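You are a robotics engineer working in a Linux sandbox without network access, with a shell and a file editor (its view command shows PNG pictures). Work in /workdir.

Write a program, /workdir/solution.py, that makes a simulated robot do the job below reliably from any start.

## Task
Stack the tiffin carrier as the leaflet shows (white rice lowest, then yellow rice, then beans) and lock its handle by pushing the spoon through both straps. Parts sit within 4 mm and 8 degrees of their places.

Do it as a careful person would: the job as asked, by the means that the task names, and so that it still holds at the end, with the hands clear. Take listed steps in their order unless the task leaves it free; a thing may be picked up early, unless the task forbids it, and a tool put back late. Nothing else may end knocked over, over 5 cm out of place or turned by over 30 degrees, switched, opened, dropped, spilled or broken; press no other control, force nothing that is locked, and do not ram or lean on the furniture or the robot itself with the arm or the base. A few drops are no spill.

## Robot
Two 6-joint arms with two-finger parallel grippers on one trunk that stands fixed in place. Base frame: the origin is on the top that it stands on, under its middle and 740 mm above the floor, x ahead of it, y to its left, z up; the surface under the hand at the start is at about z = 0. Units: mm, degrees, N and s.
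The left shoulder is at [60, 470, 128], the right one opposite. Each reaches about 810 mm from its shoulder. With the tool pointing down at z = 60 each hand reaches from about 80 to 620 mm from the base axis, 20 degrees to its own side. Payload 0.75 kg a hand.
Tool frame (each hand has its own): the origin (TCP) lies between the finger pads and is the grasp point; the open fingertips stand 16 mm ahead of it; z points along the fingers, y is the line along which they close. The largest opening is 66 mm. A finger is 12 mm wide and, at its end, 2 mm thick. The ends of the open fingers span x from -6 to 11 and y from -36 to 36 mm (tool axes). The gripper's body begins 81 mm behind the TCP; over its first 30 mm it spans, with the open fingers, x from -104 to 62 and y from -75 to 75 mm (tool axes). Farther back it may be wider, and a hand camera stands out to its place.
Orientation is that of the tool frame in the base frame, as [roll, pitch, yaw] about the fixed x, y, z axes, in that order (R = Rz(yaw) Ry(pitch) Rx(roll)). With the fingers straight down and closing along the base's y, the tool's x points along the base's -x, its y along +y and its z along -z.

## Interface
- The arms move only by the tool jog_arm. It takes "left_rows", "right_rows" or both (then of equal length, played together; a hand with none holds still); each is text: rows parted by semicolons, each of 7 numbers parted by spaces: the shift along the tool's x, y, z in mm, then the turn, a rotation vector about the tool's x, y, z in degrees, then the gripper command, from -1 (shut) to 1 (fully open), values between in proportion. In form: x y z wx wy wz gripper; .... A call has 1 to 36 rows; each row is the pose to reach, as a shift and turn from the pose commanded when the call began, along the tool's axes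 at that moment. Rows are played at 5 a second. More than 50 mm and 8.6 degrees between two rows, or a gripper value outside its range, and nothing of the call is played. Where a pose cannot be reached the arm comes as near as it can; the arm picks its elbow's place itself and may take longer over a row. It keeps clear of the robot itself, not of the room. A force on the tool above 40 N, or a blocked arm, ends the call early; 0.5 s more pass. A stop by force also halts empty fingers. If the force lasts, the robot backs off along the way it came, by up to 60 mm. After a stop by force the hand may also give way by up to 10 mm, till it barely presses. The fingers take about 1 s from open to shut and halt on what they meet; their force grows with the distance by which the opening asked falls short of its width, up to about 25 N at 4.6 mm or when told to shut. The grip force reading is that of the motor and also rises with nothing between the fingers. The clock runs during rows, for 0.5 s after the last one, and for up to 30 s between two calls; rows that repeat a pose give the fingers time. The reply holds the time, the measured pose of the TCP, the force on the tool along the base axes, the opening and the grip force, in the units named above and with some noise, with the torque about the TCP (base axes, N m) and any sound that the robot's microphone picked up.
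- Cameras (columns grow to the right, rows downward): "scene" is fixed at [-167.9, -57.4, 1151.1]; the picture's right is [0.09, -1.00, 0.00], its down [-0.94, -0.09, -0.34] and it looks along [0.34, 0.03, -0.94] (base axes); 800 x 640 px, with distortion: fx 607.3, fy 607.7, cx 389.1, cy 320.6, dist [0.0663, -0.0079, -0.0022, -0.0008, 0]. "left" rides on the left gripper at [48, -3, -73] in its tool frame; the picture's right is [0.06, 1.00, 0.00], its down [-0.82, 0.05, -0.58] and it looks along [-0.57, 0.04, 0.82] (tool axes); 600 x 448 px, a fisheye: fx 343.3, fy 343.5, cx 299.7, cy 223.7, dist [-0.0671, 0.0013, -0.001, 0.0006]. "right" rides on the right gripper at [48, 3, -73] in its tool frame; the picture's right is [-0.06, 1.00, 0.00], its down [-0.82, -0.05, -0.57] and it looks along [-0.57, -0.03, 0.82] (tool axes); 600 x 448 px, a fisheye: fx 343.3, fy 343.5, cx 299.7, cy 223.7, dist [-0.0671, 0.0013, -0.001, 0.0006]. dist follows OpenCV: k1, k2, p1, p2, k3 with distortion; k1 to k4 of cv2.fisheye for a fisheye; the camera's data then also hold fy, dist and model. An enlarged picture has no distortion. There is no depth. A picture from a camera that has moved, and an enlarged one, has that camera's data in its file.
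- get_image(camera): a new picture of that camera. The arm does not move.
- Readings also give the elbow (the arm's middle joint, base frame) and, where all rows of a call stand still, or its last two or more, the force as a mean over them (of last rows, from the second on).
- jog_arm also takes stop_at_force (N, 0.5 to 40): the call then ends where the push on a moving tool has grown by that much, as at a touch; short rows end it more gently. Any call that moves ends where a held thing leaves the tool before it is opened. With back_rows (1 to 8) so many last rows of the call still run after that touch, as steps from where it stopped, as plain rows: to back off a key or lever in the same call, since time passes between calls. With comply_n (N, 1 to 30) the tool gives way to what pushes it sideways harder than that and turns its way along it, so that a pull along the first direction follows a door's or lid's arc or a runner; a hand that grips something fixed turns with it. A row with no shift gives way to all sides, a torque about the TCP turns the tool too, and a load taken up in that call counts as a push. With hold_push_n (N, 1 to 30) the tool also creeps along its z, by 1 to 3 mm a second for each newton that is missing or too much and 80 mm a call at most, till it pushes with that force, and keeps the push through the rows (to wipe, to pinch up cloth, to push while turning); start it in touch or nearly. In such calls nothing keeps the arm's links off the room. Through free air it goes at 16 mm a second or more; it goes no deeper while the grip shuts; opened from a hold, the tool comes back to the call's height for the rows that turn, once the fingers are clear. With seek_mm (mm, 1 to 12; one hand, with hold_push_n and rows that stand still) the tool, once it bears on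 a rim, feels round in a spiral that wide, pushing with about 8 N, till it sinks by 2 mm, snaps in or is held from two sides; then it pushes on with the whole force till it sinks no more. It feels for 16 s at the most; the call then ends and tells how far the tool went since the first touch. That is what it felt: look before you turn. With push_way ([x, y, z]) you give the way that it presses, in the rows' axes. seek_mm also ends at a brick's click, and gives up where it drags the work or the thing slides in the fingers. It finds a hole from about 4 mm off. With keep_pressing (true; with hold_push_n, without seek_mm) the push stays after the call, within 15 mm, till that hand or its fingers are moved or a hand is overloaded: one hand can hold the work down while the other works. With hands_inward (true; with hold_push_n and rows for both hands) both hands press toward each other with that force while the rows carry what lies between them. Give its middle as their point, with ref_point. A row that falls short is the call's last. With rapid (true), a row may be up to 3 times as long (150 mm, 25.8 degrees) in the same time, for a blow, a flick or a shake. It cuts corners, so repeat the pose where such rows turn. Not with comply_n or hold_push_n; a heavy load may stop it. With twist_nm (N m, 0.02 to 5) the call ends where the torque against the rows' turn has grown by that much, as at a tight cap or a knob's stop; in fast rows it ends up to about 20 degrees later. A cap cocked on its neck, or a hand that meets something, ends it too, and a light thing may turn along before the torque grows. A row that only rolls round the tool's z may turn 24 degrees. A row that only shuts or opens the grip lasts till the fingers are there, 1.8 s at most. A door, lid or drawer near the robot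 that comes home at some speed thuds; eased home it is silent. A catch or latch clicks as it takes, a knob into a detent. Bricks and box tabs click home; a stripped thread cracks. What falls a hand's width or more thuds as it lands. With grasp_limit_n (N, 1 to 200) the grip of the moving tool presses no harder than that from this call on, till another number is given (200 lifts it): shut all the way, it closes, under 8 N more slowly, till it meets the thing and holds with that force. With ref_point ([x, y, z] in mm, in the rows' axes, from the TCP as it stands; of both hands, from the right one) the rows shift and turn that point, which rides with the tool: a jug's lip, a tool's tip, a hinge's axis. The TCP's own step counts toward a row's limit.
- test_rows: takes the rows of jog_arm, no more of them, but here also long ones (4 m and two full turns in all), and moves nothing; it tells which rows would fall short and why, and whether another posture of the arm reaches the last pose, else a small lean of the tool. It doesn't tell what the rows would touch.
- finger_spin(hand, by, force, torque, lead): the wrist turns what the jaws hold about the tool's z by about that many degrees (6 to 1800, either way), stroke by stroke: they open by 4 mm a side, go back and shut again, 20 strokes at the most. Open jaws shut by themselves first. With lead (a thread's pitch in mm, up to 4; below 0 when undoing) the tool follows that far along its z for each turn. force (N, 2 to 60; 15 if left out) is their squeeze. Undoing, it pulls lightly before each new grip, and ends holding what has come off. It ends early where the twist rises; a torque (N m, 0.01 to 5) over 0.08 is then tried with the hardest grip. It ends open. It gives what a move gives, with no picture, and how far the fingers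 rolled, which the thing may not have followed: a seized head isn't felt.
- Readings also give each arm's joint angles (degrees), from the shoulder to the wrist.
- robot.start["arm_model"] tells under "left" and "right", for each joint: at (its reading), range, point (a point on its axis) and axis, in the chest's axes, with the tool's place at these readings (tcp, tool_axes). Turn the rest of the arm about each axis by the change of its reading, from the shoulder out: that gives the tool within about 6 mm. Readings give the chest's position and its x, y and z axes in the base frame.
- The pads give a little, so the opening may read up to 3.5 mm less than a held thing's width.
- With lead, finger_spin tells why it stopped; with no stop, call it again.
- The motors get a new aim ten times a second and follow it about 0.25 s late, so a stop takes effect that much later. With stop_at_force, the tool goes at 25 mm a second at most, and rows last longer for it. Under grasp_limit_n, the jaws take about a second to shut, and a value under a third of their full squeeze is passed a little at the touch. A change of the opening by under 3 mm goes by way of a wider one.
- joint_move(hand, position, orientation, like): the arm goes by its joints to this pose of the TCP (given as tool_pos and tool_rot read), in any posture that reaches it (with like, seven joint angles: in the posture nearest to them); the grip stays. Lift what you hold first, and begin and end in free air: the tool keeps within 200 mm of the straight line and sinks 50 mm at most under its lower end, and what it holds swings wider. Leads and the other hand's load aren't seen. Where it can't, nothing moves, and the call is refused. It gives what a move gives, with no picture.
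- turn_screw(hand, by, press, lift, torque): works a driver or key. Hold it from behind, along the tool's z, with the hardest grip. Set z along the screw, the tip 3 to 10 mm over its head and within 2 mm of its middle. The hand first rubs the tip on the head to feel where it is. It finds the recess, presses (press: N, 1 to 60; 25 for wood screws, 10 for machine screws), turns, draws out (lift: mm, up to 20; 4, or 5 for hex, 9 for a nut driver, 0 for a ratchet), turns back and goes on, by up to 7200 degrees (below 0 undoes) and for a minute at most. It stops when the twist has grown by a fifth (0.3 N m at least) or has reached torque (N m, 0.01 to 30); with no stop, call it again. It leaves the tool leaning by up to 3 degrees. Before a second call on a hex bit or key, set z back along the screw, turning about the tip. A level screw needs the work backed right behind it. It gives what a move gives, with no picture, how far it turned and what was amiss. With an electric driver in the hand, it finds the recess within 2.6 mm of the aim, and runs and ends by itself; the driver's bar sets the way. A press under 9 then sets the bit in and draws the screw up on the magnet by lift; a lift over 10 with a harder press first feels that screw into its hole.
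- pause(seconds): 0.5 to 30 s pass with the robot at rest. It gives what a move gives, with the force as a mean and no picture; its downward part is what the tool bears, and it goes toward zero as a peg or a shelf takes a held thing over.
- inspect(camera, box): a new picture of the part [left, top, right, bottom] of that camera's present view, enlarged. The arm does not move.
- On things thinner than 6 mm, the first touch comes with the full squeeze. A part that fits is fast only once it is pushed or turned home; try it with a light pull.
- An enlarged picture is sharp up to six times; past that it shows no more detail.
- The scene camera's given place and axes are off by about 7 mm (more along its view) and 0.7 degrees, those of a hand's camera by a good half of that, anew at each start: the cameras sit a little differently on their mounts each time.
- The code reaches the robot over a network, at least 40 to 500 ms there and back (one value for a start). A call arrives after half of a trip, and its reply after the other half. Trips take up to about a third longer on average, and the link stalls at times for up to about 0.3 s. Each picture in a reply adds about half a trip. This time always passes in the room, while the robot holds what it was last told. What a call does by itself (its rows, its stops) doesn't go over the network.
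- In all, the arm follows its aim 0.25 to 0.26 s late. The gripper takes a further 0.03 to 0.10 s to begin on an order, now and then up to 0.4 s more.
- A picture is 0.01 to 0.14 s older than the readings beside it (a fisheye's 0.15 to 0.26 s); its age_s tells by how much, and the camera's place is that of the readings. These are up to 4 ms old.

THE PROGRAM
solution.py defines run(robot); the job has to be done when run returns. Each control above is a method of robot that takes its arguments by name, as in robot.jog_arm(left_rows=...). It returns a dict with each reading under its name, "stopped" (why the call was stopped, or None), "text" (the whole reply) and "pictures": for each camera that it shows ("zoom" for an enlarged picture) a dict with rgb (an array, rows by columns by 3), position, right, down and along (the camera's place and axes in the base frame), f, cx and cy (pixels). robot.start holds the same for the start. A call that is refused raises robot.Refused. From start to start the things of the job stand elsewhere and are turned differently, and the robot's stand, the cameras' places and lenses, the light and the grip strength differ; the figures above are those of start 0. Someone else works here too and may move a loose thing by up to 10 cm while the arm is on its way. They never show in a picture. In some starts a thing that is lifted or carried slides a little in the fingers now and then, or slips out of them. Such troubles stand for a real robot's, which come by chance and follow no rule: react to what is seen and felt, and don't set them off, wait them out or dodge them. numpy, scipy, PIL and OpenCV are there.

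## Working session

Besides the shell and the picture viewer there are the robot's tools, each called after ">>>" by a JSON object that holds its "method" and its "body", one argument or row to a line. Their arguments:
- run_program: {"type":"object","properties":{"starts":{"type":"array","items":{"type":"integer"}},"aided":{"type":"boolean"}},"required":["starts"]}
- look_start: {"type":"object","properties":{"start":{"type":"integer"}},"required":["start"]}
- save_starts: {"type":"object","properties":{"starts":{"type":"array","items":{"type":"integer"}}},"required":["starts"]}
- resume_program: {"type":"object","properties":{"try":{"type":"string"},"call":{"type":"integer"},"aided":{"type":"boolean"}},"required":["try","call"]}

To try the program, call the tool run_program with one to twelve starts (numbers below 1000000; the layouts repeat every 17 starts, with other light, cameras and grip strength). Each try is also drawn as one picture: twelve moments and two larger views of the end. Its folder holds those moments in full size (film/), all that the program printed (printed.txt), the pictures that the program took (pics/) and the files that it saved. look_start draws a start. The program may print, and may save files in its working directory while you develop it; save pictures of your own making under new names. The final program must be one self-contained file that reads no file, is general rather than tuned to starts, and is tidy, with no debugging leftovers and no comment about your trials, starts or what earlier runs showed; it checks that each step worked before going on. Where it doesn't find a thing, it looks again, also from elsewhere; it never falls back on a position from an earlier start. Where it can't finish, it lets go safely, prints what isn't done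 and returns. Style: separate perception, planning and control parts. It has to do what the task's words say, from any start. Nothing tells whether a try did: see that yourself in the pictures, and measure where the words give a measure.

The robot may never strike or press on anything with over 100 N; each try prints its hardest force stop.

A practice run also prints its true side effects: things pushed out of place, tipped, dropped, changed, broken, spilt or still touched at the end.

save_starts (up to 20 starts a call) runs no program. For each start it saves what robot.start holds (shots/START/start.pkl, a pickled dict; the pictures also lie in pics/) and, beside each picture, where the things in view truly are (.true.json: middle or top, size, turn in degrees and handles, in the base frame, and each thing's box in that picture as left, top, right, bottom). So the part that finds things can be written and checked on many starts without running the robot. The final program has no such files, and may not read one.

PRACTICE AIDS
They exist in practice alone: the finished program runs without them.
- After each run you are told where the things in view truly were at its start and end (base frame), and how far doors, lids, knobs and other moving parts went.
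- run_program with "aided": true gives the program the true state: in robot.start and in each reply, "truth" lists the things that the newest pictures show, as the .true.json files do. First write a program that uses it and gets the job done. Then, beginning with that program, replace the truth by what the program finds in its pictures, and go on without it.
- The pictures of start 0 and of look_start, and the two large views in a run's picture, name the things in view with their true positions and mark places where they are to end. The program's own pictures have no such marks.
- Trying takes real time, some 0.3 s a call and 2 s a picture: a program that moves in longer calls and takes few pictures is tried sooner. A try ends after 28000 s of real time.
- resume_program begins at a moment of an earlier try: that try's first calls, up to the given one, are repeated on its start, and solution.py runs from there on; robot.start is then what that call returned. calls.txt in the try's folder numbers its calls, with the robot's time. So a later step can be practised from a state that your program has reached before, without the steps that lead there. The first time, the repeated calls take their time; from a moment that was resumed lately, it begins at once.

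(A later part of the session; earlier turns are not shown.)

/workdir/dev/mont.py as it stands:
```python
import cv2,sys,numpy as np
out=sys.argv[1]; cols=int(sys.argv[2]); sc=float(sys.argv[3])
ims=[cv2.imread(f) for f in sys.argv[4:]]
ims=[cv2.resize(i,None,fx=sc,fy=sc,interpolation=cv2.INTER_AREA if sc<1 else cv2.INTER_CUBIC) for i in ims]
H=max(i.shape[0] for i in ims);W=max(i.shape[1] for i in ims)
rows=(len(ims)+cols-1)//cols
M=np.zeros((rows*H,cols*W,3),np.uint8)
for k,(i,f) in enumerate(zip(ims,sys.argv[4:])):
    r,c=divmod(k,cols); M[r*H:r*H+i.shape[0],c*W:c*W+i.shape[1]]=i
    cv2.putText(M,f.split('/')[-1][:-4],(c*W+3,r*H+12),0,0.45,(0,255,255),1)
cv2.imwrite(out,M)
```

>>> {"method": "run_program", "body": {
  "starts": [0,5,10,14],
  "aided": true
}}

```text
start 0: the program ran to its end; ended at 639 s after 360 calls; force stops 0; side effects: none; picture: runs/015_start0/film.png
truly, at the start (base frame, mm): tiffin carrier frame middle [229.0, -57.0, 92.0], turned -44.0 degrees; deep tiffin tier middle [328.0, -232.0, 29.0], turned -95.0 degrees; medium tiffin tier middle [278.0, 173.0, 25.0], turned 11.0 degrees; shallow tiffin tier middle [408.0, -34.0, 21.0], turned 143.0 degrees; tiffin lid middle [309.0, -496.0, 12.0], turned 117.0 degrees; carrier handle middle [445.0, 255.0, 29.0], turned 108.0 degrees; locking spoon middle [193.0, -303.0, 23.0], turned -116.0 degrees; spoon block middle [190.0, -310.0, 12.0], turned -116.0 degrees; leaflet middle [595.0, -393.0, 133.0], turned -91.0 degrees
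truly, at the end (base frame, mm): tiffin carrier frame middle [230.0, -56.0, 92.0], turned -43.0 degrees; deep tiffin tier middle [230.0, -56.0, 32.0], turned 137.0 degrees; medium tiffin tier middle [230.0, -57.0, 82.0], turned 137.0 degrees; shallow tiffin tier middle [230.0, -56.0, 124.0], turned 137.0 degrees; tiffin lid middle [229.0, -56.0, 153.0], turned 44.0 degrees; carrier handle middle [230.0, -56.0, 194.0], turned 137.0 degrees; locking spoon middle [241.0, -67.0, 167.0], turned -43.0 degrees; spoon block middle [190.0, -310.0, 12.0], turned -116.0 degrees; leaflet middle [595.0, -393.0, 133.0], turned -91.0 degrees
The carrier is stacked and locked.
calls 360 sim 639s real 954s

start 5: the program ran to its end; ended at 555 s after 365 calls; force stops 0; side effects: none; picture: runs/015_start5/film.png
truly, at the start (base frame, mm): tiffin carrier frame middle [252.0, 69.0, 92.0], turned -59.0 degrees; deep tiffin tier middle [206.0, -128.0, 29.0], turned 95.0 degrees; medium tiffin tier middle [379.0, 419.0, 25.0], turned -61.0 degrees; shallow tiffin tier middle [74.0, 232.0, 21.0], turned 60.0 degrees; tiffin lid middle [358.0, -119.0, 12.0], turned 59.0 degrees; carrier handle middle [365.0, 248.0, 29.0], turned 14.0 degrees; locking spoon middle [287.0, -357.0, 23.0], turned -109.0 degrees; leaflet middle [579.0, -233.0, 133.0], turned -92.0 degrees; spoon block middle [284.0, -364.0, 12.0], turned -109.0 degrees
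truly, at the end (base frame, mm): tiffin carrier frame middle [252.0, 72.0, 92.0], turned -59.0 degrees; deep tiffin tier middle [252.0, 71.0, 32.0], turned -59.0 degrees; medium tiffin tier middle [253.0, 73.0, 82.0], turned 121.0 degrees; shallow tiffin tier middle [252.0, 72.0, 124.0], turned 122.0 degrees; tiffin lid middle [252.0, 71.0, 153.0], turned 106.0 degrees; carrier handle middle [251.0, 73.0, 194.0], turned -59.0 degrees; locking spoon middle [258.0, 60.0, 167.0], turned -58.0 degrees; spoon block middle [284.0, -363.0, 12.0], turned -109.0 degrees; leaflet middle [579.0, -233.0, 133.0], turned -92.0 degrees
The carrier is stacked and locked.
calls 365 sim 555s real 949s

start 10: the program ran to its end; ended at 547 s after 369 calls; force stops 0; side effects: none; picture: runs/015_start10/film.png
truly, at the start (base frame, mm): tiffin carrier frame middle [211.0, 66.0, 92.0], turned 106.0 degrees; deep tiffin tier middle [194.0, -116.0, 29.0], turned -2.0 degrees; medium tiffin tier middle [252.0, 409.0, 25.0], turned -175.0 degrees; shallow tiffin tier middle [523.0, 15.0, 21.0], turned 146.0 degrees; tiffin lid middle [350.0, -115.0, 12.0], turned -8.0 degrees; carrier handle middle [340.0, 279.0, 29.0], turned -39.0 degrees; locking spoon middle [298.0, -323.0, 23.0], turned -89.0 degrees; spoon block middle [298.0, -330.0, 12.0], turned -89.0 degrees; leaflet middle [555.0, -321.0, 133.0], turned -86.0 degrees
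truly, at the end (base frame, mm): tiffin carrier frame middle [210.0, 67.0, 92.0], turned 105.0 degrees; deep tiffin tier middle [211.0, 66.0, 32.0], turned -75.0 degrees; medium tiffin tier middle [210.0, 66.0, 82.0], turned 105.0 degrees; shallow tiffin tier middle [210.0, 66.0, 124.0], turned 105.0 degrees; tiffin lid middle [211.0, 67.0, 153.0], turned 66.0 degrees; carrier handle middle [210.0, 68.0, 194.0], turned -75.0 degrees; locking spoon middle [213.0, 54.0, 167.0], turned -74.0 degrees; spoon block middle [298.0, -330.0, 12.0], turned -89.0 degrees; leaflet middle [555.0, -321.0, 133.0], turned -86.0 degrees
The carrier is stacked and locked.
calls 369 sim 547s real 933s

start 14: the program ran to its end; ended at 1229 s after 555 calls; force stops 0; side effects: none; picture: runs/015_start14/film.png
truly, at the start (base frame, mm): tiffin carrier frame middle [270.0, 76.0, 92.0], turned 2.0 degrees; deep tiffin tier middle [152.0, -121.0, 29.0], turned 12.0 degrees; medium tiffin tier middle [224.0, 399.0, 25.0], turned -159.0 degrees; shallow tiffin tier middle [131.0, 236.0, 21.0], turned 103.0 degrees; tiffin lid middle [315.0, -336.0, 12.0], turned -93.0 degrees; carrier handle middle [432.0, 122.0, 29.0], turned -178.0 degrees; locking spoon middle [183.0, -333.0, 23.0], turned -69.0 degrees; leaflet middle [563.0, -216.0, 133.0], turned -92.0 degrees; spoon block middle [185.0, -340.0, 12.0], turned -69.0 degrees
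truly, at the end (base frame, mm): tiffin carrier frame middle [260.0, 75.0, 92.0], turned 2.0 degrees; deep tiffin tier middle [259.0, 74.0, 32.0], turned 2.0 degrees; medium tiffin tier middle [260.0, 74.0, 82.0], turned 1.0 degrees; shallow tiffin tier middle [260.0, 75.0, 124.0], turned 2.0 degrees; tiffin lid middle [260.0, 75.0, 153.0], turned -54.0 degrees; carrier handle middle [259.0, 74.0, 194.0], turned -179.0 degrees; locking spoon middle [175.0, -98.0, 1.0], turned -30.0 degrees; spoon block middle [185.0, -340.0, 12.0], turned -69.0 degrees; leaflet middle [563.0, -216.0, 133.0], turned -92.0 degrees
Trouble with the handle: the left arm was stopped: stopped in row 10 (left hand): the held thing left the tool; the commanded pose is now the measured one
Trouble with the handle: the left arm was stopped: stopped in row 10 (left hand): the held thing left the tool; the commanded pose is now the measured one
Trouble with the spoon: the left arm finds no free way
Trouble with the spoon: the spoon and the frame are not both to be seen
Trouble with the spoon: the left arm finds no free way
Trouble with the spoon: the left arm finds no free way
Trouble with the spoon: the left arm finds no free way
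Not done: the spoon could not be brought into the carrier
calls 555 sim 1229s real 1751s
```

```bash
cd /workdir; grep -n "==\|STOPPED\|SOUND" runs/015_start14/log.txt | grep -v "steer\|park" | sed -n '/plan handle/,$p' | cut -c1-190 | head -90
```

```text
574:[233   466] == plan handle left cost 0.1 tilt 0 at [ 0.   0.  41.3] last True [266.2  75.4 164.9]
575:[233   466] == pick handle
585:[241   487] == close_on handle
589:[245   494] STOPPED time: 494.2
607:[246   495] == TROUBLE the left arm was stopped: stopped in row 10 (left hand): the held thing left the tool; the commanded pose is now the measured one
608:[246   495] == recover handle
609:[246   495] == release handle 24.0
613:[249   502] == search  handle
617:[253   514] == identify handle [430. 120.]  handle: n402 0.83
619:[254   514] == plan handle left cost 1.0 tilt 22 at [-2.5 -2.4 42. ] last True [266.6  75.1 164.8]
620:[254   514] == pick handle
627:[259   529] == close_on handle
631:[263   537] STOPPED time: 537.0
649:[264   538] == TROUBLE the left arm was stopped: stopped in row 10 (left hand): the held thing left the tool; the commanded pose is now the measured one
650:[264   538] == recover handle
651:[264   538] == release handle 24.0
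655:[267   545] == search  handle
659:[271   557] == identify handle [425. 120.]  handle: n409 0.83
661:[272   557] == plan handle left cost 1.0 tilt 22 at [ 2.5 -2.4 42. ] last True [266.7  75.  164.8]
662:[272   557] == pick handle
670:[278   575] == close_on handle
676:[283   582] == insert handle
677:[283   582] == line_up handle
678:[283   582] == post_watcher handle
734:[299   608] == seat handle
760:[305   614] == release handle 24.0
774:[309   620] == in_place handle True
776:[310   623] == plan spoon right cost 4.7 tilt 0 at [20.  0. -5.] last False [ 170.  -100.     4.8]
777:[310   623] == pick spoon
784:[315   641] == close_on spoon
790:[320   648] == set_down spoon
795:[324   659] == release spoon 75.0
799:[327   665] == plan spoon left cost 4.9 tilt 8 at [20.6 -0.  -5. ] last True [253.1  74.3 170.8]
800:[327   665] == pick spoon
809:[334   692] == close_on spoon
815:[339   700] == insert spoon
816:[339   700] == line_up spoon
817:[339   700] == post_watcher spoon
825:[343   708] == TROUBLE the left arm finds no free way
826:[343   708] == recover spoon
827:[343   708] == withdraw spoon
828:[343   708] == set_down spoon
833:[347   720] == release spoon 75.0
837:[350   726] == plan spoon left cost 5.7 tilt 16 at [21.1  0.  -4.8] last True [279.   75.1 170.7]
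838:[350   726] == pick spoon
848:[358   759] == close_on spoon
854:[363   767] == insert spoon
855:[363   767] == line_up spoon
856:[363   767] == post_watcher spoon
886:[376   801] == pierce spoon 57.5
941:[388   815] == advance spoon -41.0
990:[400   829] == pierce spoon -55.0
1080:[421   849] == TROUBLE the spoon and the frame are not both to be seen
1081:[421   849] == recover spoon
1082:[421   849] == withdraw spoon
1084:[422   856] == set_down spoon
1094:[431   885] == release spoon 75.0
1098:[434   891] == plan spoon left cost 7.4 tilt 8 at [20.6 -0.  -5. ] last True [269.7  74.5 170.8]
1099:[434   891] == pick spoon
1109:[442   925] == close_on spoon
1115:[447   933] == insert spoon
1116:[447   933] == line_up spoon
1117:[447   933] == post_watcher spoon
1125:[451   942] == TROUBLE the left arm finds no free way
1126:[451   942] == recover spoon
1127:[451   942] == withdraw spoon
1128:[451   942] == set_down spoon
1133:[455   955] == release spoon 75.0
1137:[458   962] == plan spoon right cost 5.8 tilt 16 at [18.9  0.  -4.8] last False [ 170.  -100.     4.8]
1138:[458   962] == pick spoon
1147:[465   991] == close_on spoon
1153:[470   998] == set_down spoon
1158:[474  1010] == release spoon 75.0
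1162:[477  1016] == plan spoon left cost 7.2 tilt 16 at [21.1  0.  -4.8] last True [269.8  74.4 170.8]
1163:[477  1016] == pick spoon
1173:[485  1049] == close_on spoon
1179:[490  1057] == insert spoon
1180:[490  1057] == line_up spoon
1181:[490  1057] == post_watcher spoon
1188:[493  1064] == TROUBLE the left arm finds no free way
1189:[493  1064] == recover spoon
1190:[493  1064] == withdraw spoon
1191:[493  1064] == set_down spoon
1196:[497  1079] == release spoon 75.0
1200:[500  1086] == plan spoon right cost 6.4 tilt 24 at [77.4  0.  -4.7] last False [ 120.  -100.     4.8]
1201:[500  1086] == pick spoon
1203:[500  1086] == TROUBLE the left arm finds no free way
1204:[500  1086] == recover spoon
1206:[501  1098] == search  spoon
1210:[505  1108] == identify spoon [ 175. -100.]  spoon: n210 0.67
```

View /workdir/runs/015_start14/film.png

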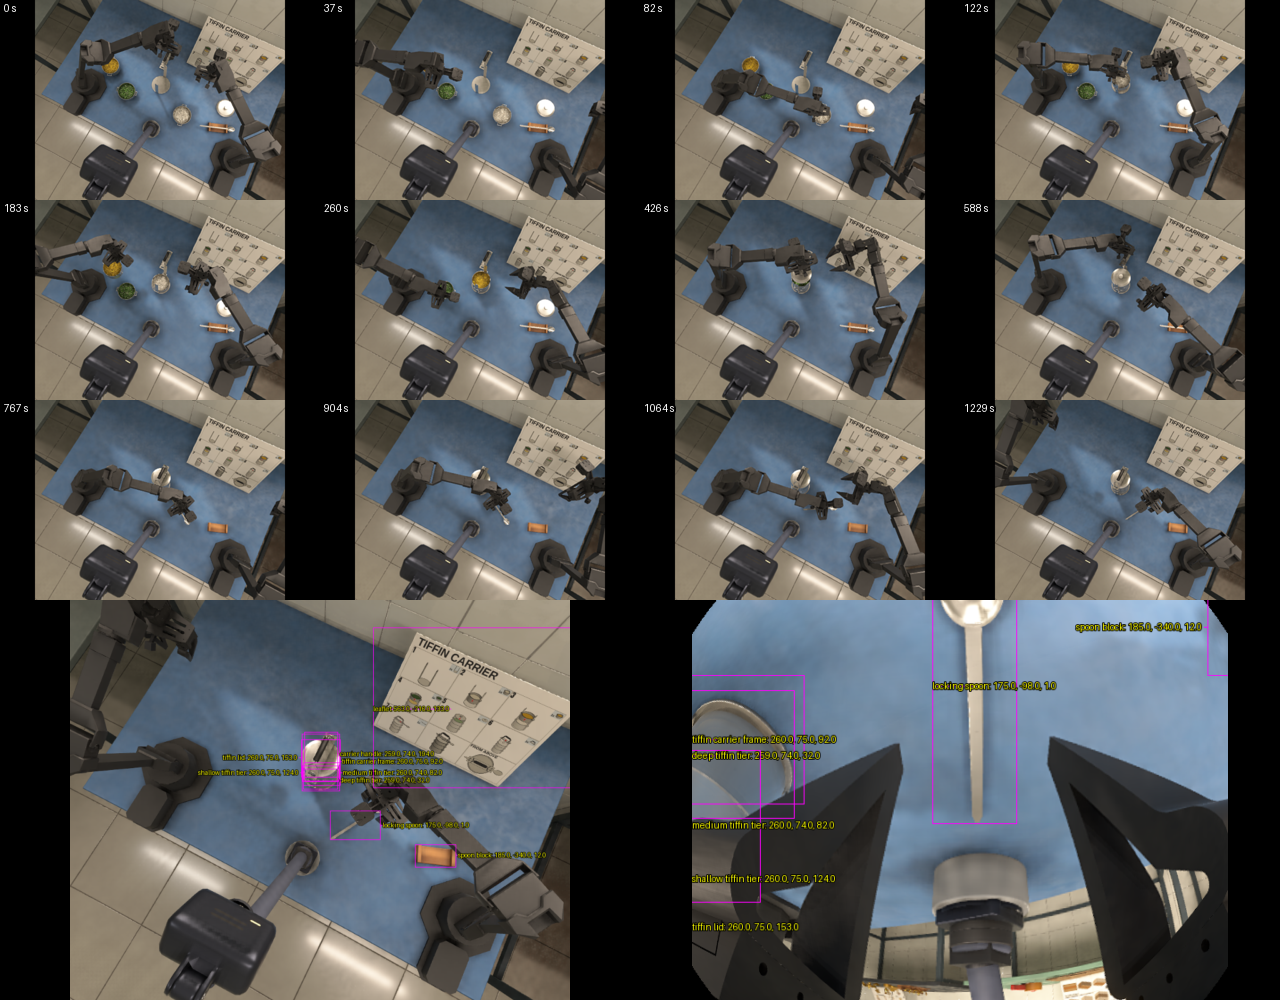

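```bash
cd /workdir && sed -n '583,612p;626,632p;668,680p' runs/015_start14/log.txt | cut -c1-200; python3 dev/mont.py dev/m0.png 4 0.7 runs/015_start14/ov_{240,243,253,261,271,280,281,283}.jpg 2>&1 | tail -1; ls runs/015_start14/ov_2[3-8]*
```

```text
[240   487]  move l  6 want[-0.27  1.78  6.11  0.46 -7.51  0.48] miss[-0.05  0.09  0.15  0.09  0.08  0.08] xyz[-0.8  0.6 -1.6] sag[-0.13 -0.62 -0.75  0.01  0.6   0.29] F[1. 0. 2.] w37.8
[241   487]    fit l handle      q0.75 n269 d[-0.5 -0.3  0.7 -0.1 -0.   0.1] sd[2.5 2.5 2.5 0.4 0.5 0.5]
[241   487] == close_on handle
[242   489]  move l  4 want[ 0.08  1.33  2.75 -0.07 -4.43 -0.07] miss[-0.08  0.31 -0.52 -0.12  0.62  0.11] xyz[-0.8 -0.8 -0.1] sag[-0.09 -0.77 -0.81 -0.08  0.46  0.23] F[ 0. -1.  1.] w37.8
[243   489]    fit l handle      q0.74 n249 d[ 0.1 -0.1 -0.4 -0.1 -0.1 -0. ] sd[1.7 1.7 2.1 0.4 0.4 0.4]
[244   491]  jaws left 0 -> 15.1
[245   494] STOPPED time: 494.2
left_tool_pos: [432.4, 118.0, 94.2]
left_tool_rot: [178.7, 1.1, 178.4]
left_wrist_force: [1.1, -2.7, 0.3]
left_ft_torque: [0.03, 0.05, 0.02]
left_grip_width: 0.0
left_gripper_force: 19.7
left_joint angles: [44.0, 33.9, 0.0, 65.7, -1.7, 80.5, 42.6]
left_elbow: [217.8, 320.6, 345.9]
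right_tool_pos: [290.6, -470.7, 308.9]
right_tool_rot: [179.5, 1.3, 173.9]
right_wrist_force: [-0.9, -0.5, -0.7]
right_ft_torque: [0.06, -0.05, 0.07]
right_grip_width: 65.4
right_gripper_force: 0.0
right_joint angles: [-0.5, -23.0, 0.0, 97.3, 0.4, 104.4, 5.7]
right_elbow: [-4.0, -470.3, 427.5]
left joints
[246   495] == TROUBLE the left arm was stopped: stopped in row 10 (left hand): the held thing left the tool; the commanded pose is now the measured one
[246   495] == recover handle
[246   495] == release handle 24.0
[247   497]  jaws left 38 -> 38.1
[248   499]  move l  5 want[ 0.02 -0.63 -3.54  0.    4.17 -0.01] miss[-0.02  0.65 -0.32 -0.04  0.73  0.05] xyz[-1.3  0.8 -4. ] sag[-0.09 -0.77 -0.81 -0.08  0.46  0.23] F[ 1. -2. -2.] w38.1
[249   502]  move l 11 want[  0.     2.06 -23.22  -0.02  21.16  -0.16] miss[-0.02 -0.42  0.21  0.02 -0.14  0.21] xyz[-0.5  0.3  2.7] sag[-0.07 -1.41 -0.5  -0.03 -0.27  0.18] F[-8.  8. -4.] w38.1
[259   529]    fit l handle      q0.70 n323 d[ 0.1  0.1  0.   0.  -0.1  0. ] sd[2.5 2.3 2.5 0.4 0.5 0.5]
[259   529] == close_on handle
[260   532]  move l  4 want[-1.41  0.79  3.97 -0.25 -5.04  0.93] miss[ 0.02 -0.28  0.3  -0.03 -0.37  0.12] xyz[0.3 0.  0.9] sag[-0.02 -1.38  0.05 -0.14 -0.45  0.16] F[ 1. -0.  2.] w38.0
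[261   532]    fit l handle      q0.69 n289 d[ 0.1  0.1 -0.   0.1 -0.   0.1] sd[2.2 2.  2.3 0.4 0.4 0.5]
[262   534]  jaws left 0 -> 14.7
[263   537] STOPPED time: 537.0
left_tool_pos: [435.8, 121.6, 89.4]
[277   575]  move l  7 want[ 0.07  6.44 -0.25 -0.07 -5.79  0.75] miss[ 0.05  0.16 -0.02  0.02  0.39  0.1 ] xyz[-0.6  1.2 -1.8] sag[ 0.03 -0.73 -0.75  0.05  0.31  0.25] F[-4.  4.  0.] w37.8
[278   575]    fit l handle      q0.77 n260 d[ 0.1  0.1  0.4  0.1 -0.1  0. ] sd[2.1 2.1 2.6 0.4 0.4 0.5]
[278   575] == close_on handle
[279   577]  move l  4 want[-0.04  3.8  -0.81 -0.02 -3.46  0.05] miss[ 0.12  0.05 -0.13 -0.52 -0.02  0.73] xyz[ 0.5 -0.6  0.4] sag[ 0.05 -0.89 -0.73 -0.08 -0.03  0.36] F[-3.  3.  1.] w37.8
[280   577]    fit l handle      q0.75 n231 d[-0.1  0.2  0.1  0.2  0.  -0. ] sd[1.8 1.7 2.3 0.4 0.4 0.4]
[281   580]  jaws left 0 -> 15.1
[282   582]  move l  9 want[ 0.   -3.41 -3.66  0.15  7.06 -0.21] miss[-0.02  0.53  0.04 -0.03  0.19  0.35] xyz[-1.   0.6 -5.2] sag[ 0.05 -0.89 -0.73 -0.08 -0.03  0.36] F[-0. -1. -5.] w15.1
[283   582]    fit l handle      q0.77 n160 d[ 0.4 -0.6  0.3  1.  -0.2 -0. ] sd[1.3 1.2 1.7 1.5 1.6 1.5]
[283   582] == insert handle
[283   582] == line_up handle
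[283   582] == post_watcher handle
[284   588]  move r 21 want[ 67.27  17.35   7.43   3.12 -54.31  -6.65] miss[-0.    0.82 -0.23  0.59  0.26 -0.51] xyz[-1.   1.8 -4.9] sag[-0.1  -0.07 -0.65  0.31 -0.26 -0.23] F[ 1. -0.  2.] w65.4
[285   588]    fit r frame       q0.52 n412 d[-0.4  2.3  2.4  0.4 -0.  -0.2] sd[6.4 6.  7.4 0.9 0.9 1. ]

runs/015_start14/ov_231.jpg
runs/015_start14/ov_232.jpg
runs/015_start14/ov_239.jpg
runs/015_start14/ov_241.jpg
runs/015_start14/ov_243.jpg
runs/015_start14/ov_253.jpg
runs/015_start14/ov_254.jpg
runs/015_start14/ov_257.jpg
runs/015_start14/ov_259.jpg
runs/015_start14/ov_261.jpg
runs/015_start14/ov_271.jpg
runs/015_start14/ov_272.jpg
runs/015_start14/ov_276.jpg
runs/015_start14/ov_278.jpg
runs/015_start14/ov_280.jpg
runs/015_start14/ov_283.jpg
runs/015_start14/ov_285.jpg
runs/015_start14/ov_286.jpg
runs/015_start14/ov_289.jpg
```

```bash
cd /workdir && for s in 0 5 10; do echo "--- $s"; grep "WATCH spoon\|== pierce\|== advance\|== plan spoon\|== seat spoon" runs/015_start$s/log.txt | sed 's/WATCH spoon est//; s/ z1[0-9.]* / /' | cut -c1-170; done
```

```text
--- 0
[284   513] == plan spoon right cost 1.8 tilt 0 at [79.  0. -5.] last True [236.1 -66.6 171.2]
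[304   562]    c[-184.    -1.1  166.2] rpy[-0.5 -0.2  0.2] tip[84.5  0.6 -3.6] true c[184.7  -0.1 165. ] yaw0 tilt1 F[226.6 -57.3][230.0, -56.0]t0
[304   562] == pierce spoon 57.5
[307   566]    c[-172.3   -2.   167.5] rpy[-0.3 -0.2 -0.1] tip[72.8  2.2 -2. ] true c[172.7   1.  166. ] yaw0 tilt0 F[226.6 -57.3][230.0, -56.0]t0
[310   568]    c[-170.     1.8  168.7] rpy[-0.9  0.2 -0.2] tip[70.5 -1.3  0.4] true c[170.4  -2.4 168. ] yaw0 tilt1 F[226.7 -57.3][230.0, -56.0]t0
[313   572]    c[-163.    -0.2  169.3] rpy[-0.3 -0.4 -0.1] tip[63.5  0.6 -0.8] true c[163.4  -0.8 168. ] yaw0 tilt0 F[226.7 -57.3][230.0, -56.0]t0
[316   576]    c[-146.6    0.6  169.1] rpy[ 0.1 -0.1  0.1] tip[47.1 -0.9 -0.2] true c[146.4  -1.6 168. ] yaw0 tilt0 F[226.6 -57.2][230.0, -56.0]t0
[316   576] == advance spoon -41.0
[319   580]    c[-116.9    1.5  168.8] rpy[-0.  -0.1 -0.1] tip[17.4 -1.4 -0.4] true c[118.1  -2.  168. ] yaw0 tilt0 F[226.6 -57.2][230.0, -56.0]t0
[322   584]    c[-88.   -0.5 169.5] rpy[-0.1 -0.1 -0.2] tip[-11.5   0.8   0.3] true c[ 88.5   0.4 169. ] yaw0 tilt0 F[226.7 -57.2][230.0, -56.0]t0
[325   588]    c[-61.9  -0.3 167.8] rpy[ 0.  -0.2  0.1] tip[-37.6   0.2  -1.4] true c[ 63.   -0.1 167. ] yaw0 tilt1 F[226.7 -57.2][230.0, -56.0]t0
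[328   590]    c[-58.4   1.  169.3] rpy[-0.3 -0.  -0. ] tip[-41.1  -0.9   0.3] true c[ 58.7  -1.3 169. ] yaw0 tilt0 F[226.7 -57.2][230.0, -56.0]t0
[328   590] == pierce spoon -55.0
[331   593]    c[-58.1  -0.7 168.7] rpy[ 0.3 -0.2 -0.1] tip[-41.4   0.8  -0.5] true c[ 58.7   0.1 168. ] yaw0 tilt1 F[226.7 -57.2][230.0, -56.0]t0
[334   596]    c[-47.7   1.2 168.8] rpy[-0.4  0.1  0.2] tip[-51.8  -1.3  -0.1] true c[ 48.1  -1.7 168. ] yaw0 tilt0 F[226.7 -57.2][230.0, -56.0]t0
[337   599]    c[-46.4  -0.4 170.3] rpy[ 0.4 -0.1  0.4] tip[-53.1   0.    1.2] true c[ 47.4   0.5 167. ] yaw0 tilt1 F[226.7 -57.2][230.0, -56.0]t0
[340   602]    c[-47.7  -0.9 168.8] rpy[ 0.  -0.6 -0.2] tip[-51.8   1.   -0.7] true c[ 48.8   0.4 167. ] yaw0 tilt1 F[226.7 -57.2][230.0, -56.0]t0
[343   604]    c[-46.6  -0.3 168.8] rpy[-0.1 -0.5 -0.1] tip[-52.9   0.4  -0.7] true c[ 48.1  -0.3 168. ] yaw0 tilt0 F[226.7 -57.2][230.0, -56.0]t0
[346   608]    c[-35.7  -0.6 169.6] rpy[ 0.6  0.2 -0.1] tip[-63.7   0.7   0.7] true c[ 36.8   0.1 167. ] yaw0 tilt1 F[226.7 -57.2][230.0, -56.0]t0
[346   608] == seat spoon
[346   608] == advance spoon -86.5
[349   612]    c[-14.1   0.2 168.1] rpy[-0.2 -0.1  0. ] tip[-85.5  -0.2  -1. ] true c[ 15.5  -0.5 167. ] yaw0 tilt0 F[226.7 -57.1][230.0, -56.0]t0
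[351   612]    c[-14.    0.  167.9] rpy[-0.3 -0.2 -0. ] tip[-85.5   0.   -1.1] true c[ 15.5  -0.5 167. ] yaw0 tilt0 F[226.7 -57.1][230.0, -56.0]t0
[355   618]    c[-14.2  -0.1 167.5] rpy[-0.8  0.3 -0.1] tip[-85.3   0.2  -1.5] true c[ 15.5  -0.5 167. ] yaw0 tilt0 F[226.7 -57.1][230.0, -56.0]t0
--- 5
[261   429] == plan spoon right cost 0.3 tilt 16 at [77.9  0.  -4.8] last True [261.   58.5 170.6]
[279   464]    c[-185.1   -1.8  159.9] rpy[-1.4 -0.9 -0.4] tip[ 85.4   3.4 -12. ] true c[185.4   1.8 159. ] yaw0 tilt2 F[253.1  69.7][252.0, 71.0]t0
[279   464] == pierce spoon 57.5
[282   467]    c[-169.7   -2.1  168.8] rpy[-0.1  0.2 -0.2] tip[70.2  2.6  0.3] true c[169.3   2.1 168. ] yaw0 tilt0 F[252.9  69.8][252.0, 71.0]t0
[285   469]    c[-171.2    1.6  168.5] rpy[-1.1 -0.  -0.1] tip[71.7 -1.4 -0.6] true c[171.7  -1.7 168. ] yaw0 tilt0 F[252.9  69.8][252.0, 71.0]t0
[288   472]    c[-164.6    0.3  167. ] rpy[-0.5 -0.3  0. ] tip[65.1 -0.3 -2.9] true c[164.1  -0.6 166. ] yaw0 tilt0 F[252.8  69.8][252.0, 71.0]t0
[291   474]    c[-164.2    0.   166.8] rpy[-0.3 -0.3 -0.2] tip[64.6  0.7 -3. ] true c[164.6   0.2 166. ] yaw0 tilt1 F[252.8  69.8][252.0, 71.0]t0
[294   477]    c[-162.6    0.5  166.1] rpy[-0.4  0.3 -0.7] tip[63.1  1.4 -1.9] true c[162.4  -2.4 168. ] yaw-1 tilt1 F[252.8  70.1][252.0, 72.0]t1
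[297   479]    c[-162.1    0.3  165.5] rpy[-0.1  0.8 -0.4] tip[62.7  1.  -1.3] true c[162.4  -2.4 168. ] yaw-1 tilt1 F[252.7  70.2][252.0, 73.0]t1
[300   481]    c[-163.8   -0.5  167.9] rpy[ 0.5 -0.5  0. ] tip[64.3  0.4 -2.5] true c[163.4   2.1 169. ] yaw0 tilt2 F[252.7  70. ][252.0, 72.0]t0
[303   484]    c[-159.4    1.4  173.1] rpy[ 0.6 -0.4  1.1] tip[59.9 -4.3  3. ] true c[159.7  -0.3 173. ] yaw1 tilt2 F[252.7  69.9][252.0, 72.0]t0
[306   486]    c[-171.7    1.7  168.4] rpy[-0.4 -0.5  0.3] tip[72.2 -2.4 -2. ] true c[172.2  -0.8 169. ] yaw0 tilt1 F[252.7  69.9][252.0, 72.0]t0
[309   489]    c[-171.8   -0.7  169.2] rpy[-0.1 -0.3 -0.1] tip[72.3  0.9 -0.7] true c[172.4   1.4 169. ] yaw0 tilt1 F[252.6  69.9][252.0, 72.0]t0
[312   492]    c[-162.5   -1.6  169.2] rpy[ 0.1 -0.1 -0.2] tip[63.   2.3 -0.1] true c[163.4   2.1 169. ] yaw0 tilt1 F[252.6  69.9][252.0, 72.0]t0
[315   494]    c[-160.2   -1.2  169.1] rpy[ 0.   0.  -0.2] tip[60.7  1.7  0.1] true c[160.7   1.4 169. ] yaw0 tilt1 F[252.6  69.9][252.0, 72.0]t0
[318   497]    c[-146.6    1.2  168. ] rpy[-0.2 -0.3  0.2] tip[47.1 -1.8 -1.8] true c[147.5  -1.1 168. ] yaw0 tilt1 F[252.6  69.9][252.0, 72.0]t0
[318   497] == advance spoon -41.0
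[321   500]    c[-118.4   -0.1  170.4] rpy[0.2 0.  0.2] tip[18.9 -0.3  1.4] true c[118.    0.3 170. ] yaw0 tilt1 F[252.7  69.9][252.0, 72.0]t0
[324   504]    c[-90.9   1.4 168.2] rpy[-0.3 -0.5  0.1] tip[-8.7 -1.5 -1.6] true c[ 90.6  -0.7 168. ] yaw0 tilt1 F[252.7  70. ][252.0, 72.0]t0
[327   507]    c[-61.7   1.4 168.7] rpy[-0.2  0.3 -0.2] tip[-37.8  -1.1   0. ] true c[ 60.9  -1.6 168. ] yaw0 tilt1 F[252.7  70. ][252.0, 72.0]t0
[330   509]    c[-59.4  -0.2 168.8] rpy[-0.4  0.4 -0.3] tip[-40.    0.5   0.3] true c[ 58.3  -0.  168. ] yaw0 tilt1 F[252.8  70. ][252.0, 72.0]t0
[330   509] == pierce spoon -55.0
[333   511]    c[-58.7  -0.9 169.8] rpy[ 0.1 -0.   0. ] tip[-40.8   0.8   0.8] true c[ 58.    1.3 169. ] yaw0 tilt2 F[252.8  70. ][252.0, 72.0]t0
[336   514]    c[-47.7   0.2 168. ] rpy[ 0.2 -0.3  0. ] tip[-51.8  -0.2  -1.2] true c[ 47.5  -0.5 168. ] yaw0 tilt2 F[252.8  70.1][252.0, 72.0]t0
[339   516]    c[-47.2  -0.5 168.1] rpy[ 0.1 -0.3 -0. ] tip[-52.3   0.5  -1.1] true c[ 47.2   0.8 168. ] yaw0 tilt2 F[252.8  70.1][252.0, 72.0]t0
[342   518]    c[-46.7   1.4 168.9] rpy[-0.6  0.  -0.1] tip[-52.7  -1.3  -0.1] true c[ 47.   -1.4 169. ] yaw0 tilt1 F[252.9  70.1][252.0, 72.0]t0
[345   521]    c[-33.9  -0.9 169.9] rpy[ 0.   0.1 -0.2] tip[-65.6   1.    0.9] true c[ 35.5   0.8 170. ] yaw0 tilt2 F[252.9  70.1][252.0, 72.0]t0
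[345   521] == seat spoon
[345   521] == advance spoon -86.5
[348   524]    c[-16.6   1.4 168.8] rpy[ 0.  -0.3  0. ] tip[-82.9  -1.4  -0.3] true c[ 16.5  -1.7 168. ] yaw0 tilt2 F[252.9  70.1][252.0, 72.0]t0
[350   524]    c[-16.3   1.4 168.9] rpy[ 0.  -0.3  0. ] tip[-83.3  -1.5  -0.1] true c[ 16.5  -1.7 168. ] yaw0 tilt2 F[252.9  70.1][252.0, 72.0]t0
[352   528]    c[-10.9  -0.4 168.8] rpy[ 0.4  0.4 -0.1] tip[-88.5   0.4  -0.1] true c[ 11.3   1.4 168. ] yaw0 tilt2 F[252.9  70.1][252.0, 72.0]t0
[354   529]    c[-11.2   0.7 167.4] rpy[0.3 0.3 0.1] tip[-88.3  -0.8  -1.6] true c[ 11.7  -0.  167. ] yaw0 tilt2 F[252.9  70.2][252.0, 72.0]t0
[356   531]    c[-12.7   1.7 168.4] rpy[0.  0.2 0.4] tip[-86.8  -1.8  -0.6] true c[ 13.4  -1.  168. ] yaw1 tilt2 F[252.9  70.2][252.0, 72.0]t0
[360   536]    c[-12.5   1.1 167.5] rpy[-0.6 -0.1  0.5] tip[-87.   -1.2  -1.5] true c[ 13.4  -1.  167. ] yaw1 tilt0 F[252.9  70.1][252.0, 72.0]t0
--- 10
[260   418] == plan spoon right cost 0.2 tilt 16 at [77.9  0.  -4.8] last True [213.7  48.9 171. ]
[278   452]    c[-184.4   -1.   161.9] rpy[-1.5 -0.8 -0.3] tip[84.7  2.4 -9.8] true c[-186.7   -1.6  161. ] yaw0 tilt1 F[210.1  61.6][211.0, 65.0]t0
[278   452] == pierce spoon 57.5
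[281   455]    c[-172.3   -1.4  171.2] rpy[-0.4  0.1 -0.3] tip[72.8  2.2  2.6] true c[-174.3   -2.   171. ] yaw0 tilt1 F[210.   61.7][211.0, 65.0]t0
[284   458]    c[-172.5   -0.4  170.9] rpy[-0.5 -0.4  0.3] tip[73.  -0.4  0.5] true c[-174.    -1.1  170. ] yaw0 tilt1 F[210.   61.7][211.0, 65.0]t0
[287   460]    c[-172.1    1.1  171.2] rpy[-1.1 -0.5  0.3] tip[72.6 -2.   0.5] true c[-173.5    0.9  171. ] yaw0 tilt1 F[210.   61.7][211.0, 65.0]t0
[290   463]    c[-162.8   -1.2  166.5] rpy[-0.5 -0.3 -0.1] tip[63.3  1.6 -3.3] true c[-163.9   -1.9  166. ] yaw0 tilt2 F[209.9  61.8][211.0, 65.0]t0
[293   466]    c[-162.5   -0.6  165.7] rpy[-1.4  0.1 -0.4] tip[63.   1.8 -3. ] true c[-164.6   -0.7  165. ] yaw0 tilt1 F[209.9  61.8][211.0, 66.0]t0
[296   468]    c[-162.2   -1.3  165.4] rpy[-1.3  0.5  0. ] tip[62.8  1.4 -2.1] true c[-163.6   -0.9  165. ] yaw0 tilt1 F[209.7  62. ][211.0, 66.0]t0
[299   471]    c[-160.5   -1.4  162.4] rpy[-1.7  2.   0. ] tip[61.2  1.4 -1. ] true c[-162.6   -1.2  166. ] yaw0 tilt2 F[211.  60.][210.0, 68.0]t1
[302   473]    c[-162.5   -1.5  169.5] rpy[-1.6 -1.4  0.1] tip[62.9  1.5 -3.6] true c[-164.5   -3.5  169. ] yaw1 tilt2 F[210.6  60.4][210.0, 67.0]t0
[305   476]    c[-165.5    2.7  175. ] rpy[ 0.5 -0.   0.7] tip[66.  -4.6  6. ] true c[-166.6    0.1  175. ] yaw1 tilt3 F[210.5  60.7][210.0, 67.0]t0
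[308   478]    c[-172.     0.8  170.9] rpy[-0.3 -0.4 -0.2] tip[72.5 -0.1  0.8] true c[-173.2   -1.2  171. ] yaw0 tilt3 F[210.5  60.8][210.0, 67.0]t0
[311   480]    c[-174.3    0.7  169.4] rpy[-0.2 -1.1 -0.1] tip[74.7 -0.6 -3. ] true c[-176.4   -1.4  169. ] yaw1 tilt3 F[210.5  60.9][210.0, 67.0]t0
[314   483]    c[-172.3   -0.3  170.8] rpy[-0.1 -0.7 -0.2] tip[72.8  0.9 -0.3] true c[-174.4   -1.9  170. ] yaw0 tilt3 F[210.5  60.9][210.0, 67.0]t0
[317   486]    c[-159.7    0.7  167.5] rpy[-0.5 -0.3 -0.1] tip[60.2 -0.3 -2.3] true c[-161.8   -1.2  167. ] yaw0 tilt3 F[210.5  61. ][210.0, 67.0]t0
[320   488]    c[-159.5    0.   168.4] rpy[-0.7  0.3  0.1] tip[60.  -0.3  0.2] true c[-161.1   -2.4  168. ] yaw1 tilt3 F[210.5  61. ][210.0, 67.0]t0
[323   491]    c[-148.1   -0.2  168.7] rpy[-0.2  0.2  0.1] tip[48.6 -0.1  0.3] true c[-149.7   -2.3  168. ] yaw1 tilt3 F[210.5  61. ][210.0, 67.0]t0
[323   491] == advance spoon -41.0
[326   495]    c[-120.4    1.   168.7] rpy[-0.1 -0.   0.1] tip[20.9 -1.2 -0.4] true c[-122.3   -0.4  168. ] yaw1 tilt3 F[210.5  61. ][210.0, 67.0]t0
[329   498]    c[-92.2  -0.9 168. ] rpy[-0.1 -0.4  0. ] tip[-7.3  0.8 -1.7] true c[-93.7  -1.8 167. ] yaw1 tilt3 F[210.5  61.1][210.0, 67.0]t0
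[332   502]    c[-64.1   0.5 168.7] rpy[ 0.  -0.1 -0.2] tip[-35.4  -0.2  -0.5] true c[-65.3  -0.1 168. ] yaw0 tilt4 F[210.5  61.2][210.0, 67.0]t0
[335   504]    c[-59.3   0.9 169.9] rpy[-0.1  0.1 -0.3] tip[-40.2  -0.7   1. ] true c[-59.9   0.5 169. ] yaw0 tilt3 F[210.5  61.3][210.0, 67.0]t0
[335   504] == pierce spoon -55.0
[338   506]    c[-58.9   1.1 168.6] rpy[-0.2  0.1  0.3] tip[-40.6  -1.4  -0.3] true c[-59.9   0.5 168. ] yaw1 tilt3 F[210.5  61.3][210.0, 67.0]t0
[341   508]    c[-59.3  -1.  168.2] rpy[-0.3 -0.2 -0.4] tip[-40.2   1.4  -1. ] true c[-60.4  -1.4 168. ] yaw0 tilt3 F[210.5  61.3][210.0, 67.0]t0
[344   510]    c[-56.9   0.6 169.1] rpy[-0.5  0.2  0.1] tip[-42.6  -0.7   0.3] true c[-58.   0. 169.] yaw1 tilt3 F[210.5  61.3][210.0, 67.0]t0
[347   513]    c[-48.4  -1.4 169.5] rpy[ 0.1  0.2 -0.2] tip[-51.1   1.6   0.7] true c[-49.3  -2.3 169. ] yaw0 tilt4 F[210.5  61.3][210.0, 67.0]t0
[350   515]    c[-49.3  -0.7 168.3] rpy[ 0.2 -0.2  0.1] tip[-50.2   0.6  -0.8] true c[-50.   -1.1 168. ] yaw1 tilt4 F[210.5  61.3][210.0, 67.0]t0
[353   518]    c[-48.    0.7 169.1] rpy[-0.1  0.1  0.3] tip[-51.5  -1.    0.2] true c[-48.8  -0.4 169. ] yaw1 tilt3 F[210.5  61.4][210.0, 67.0]t0
[356   520]    c[-35.9   0.2 167.9] rpy[-0.  -0.2 -0.3] tip[-63.6  -0.   -1.2] true c[-37.4  -0.3 168. ] yaw0 tilt3 F[210.4  61.4][210.0, 67.0]t0
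[356   520] == seat spoon
[356   520] == advance spoon -86.5
[359   523]    c[-12.5   0.7 168.7] rpy[-0.3 -0.1  0.1] tip[-87.   -0.7  -0.3] true c[-13.3   0.5 168. ] yaw1 tilt3 F[210.4  61.4][210.0, 67.0]t0
[361   523]    c[-12.7   0.7 169.4] rpy[-0.4  0.1  0.1] tip[-86.8  -0.7   0.5] true c[-13.3   0.5 169. ] yaw1 tilt3 F[210.5  61.4][210.0, 67.0]t0
[365   530]    c[-12.7   0.8 167.5] rpy[-1.4  0.1  0.1] tip[-86.8  -0.8  -1.5] true c[-13.3   0.5 167. ] yaw1 tilt0 F[210.5  61.4][210.0, 67.0]t0
```

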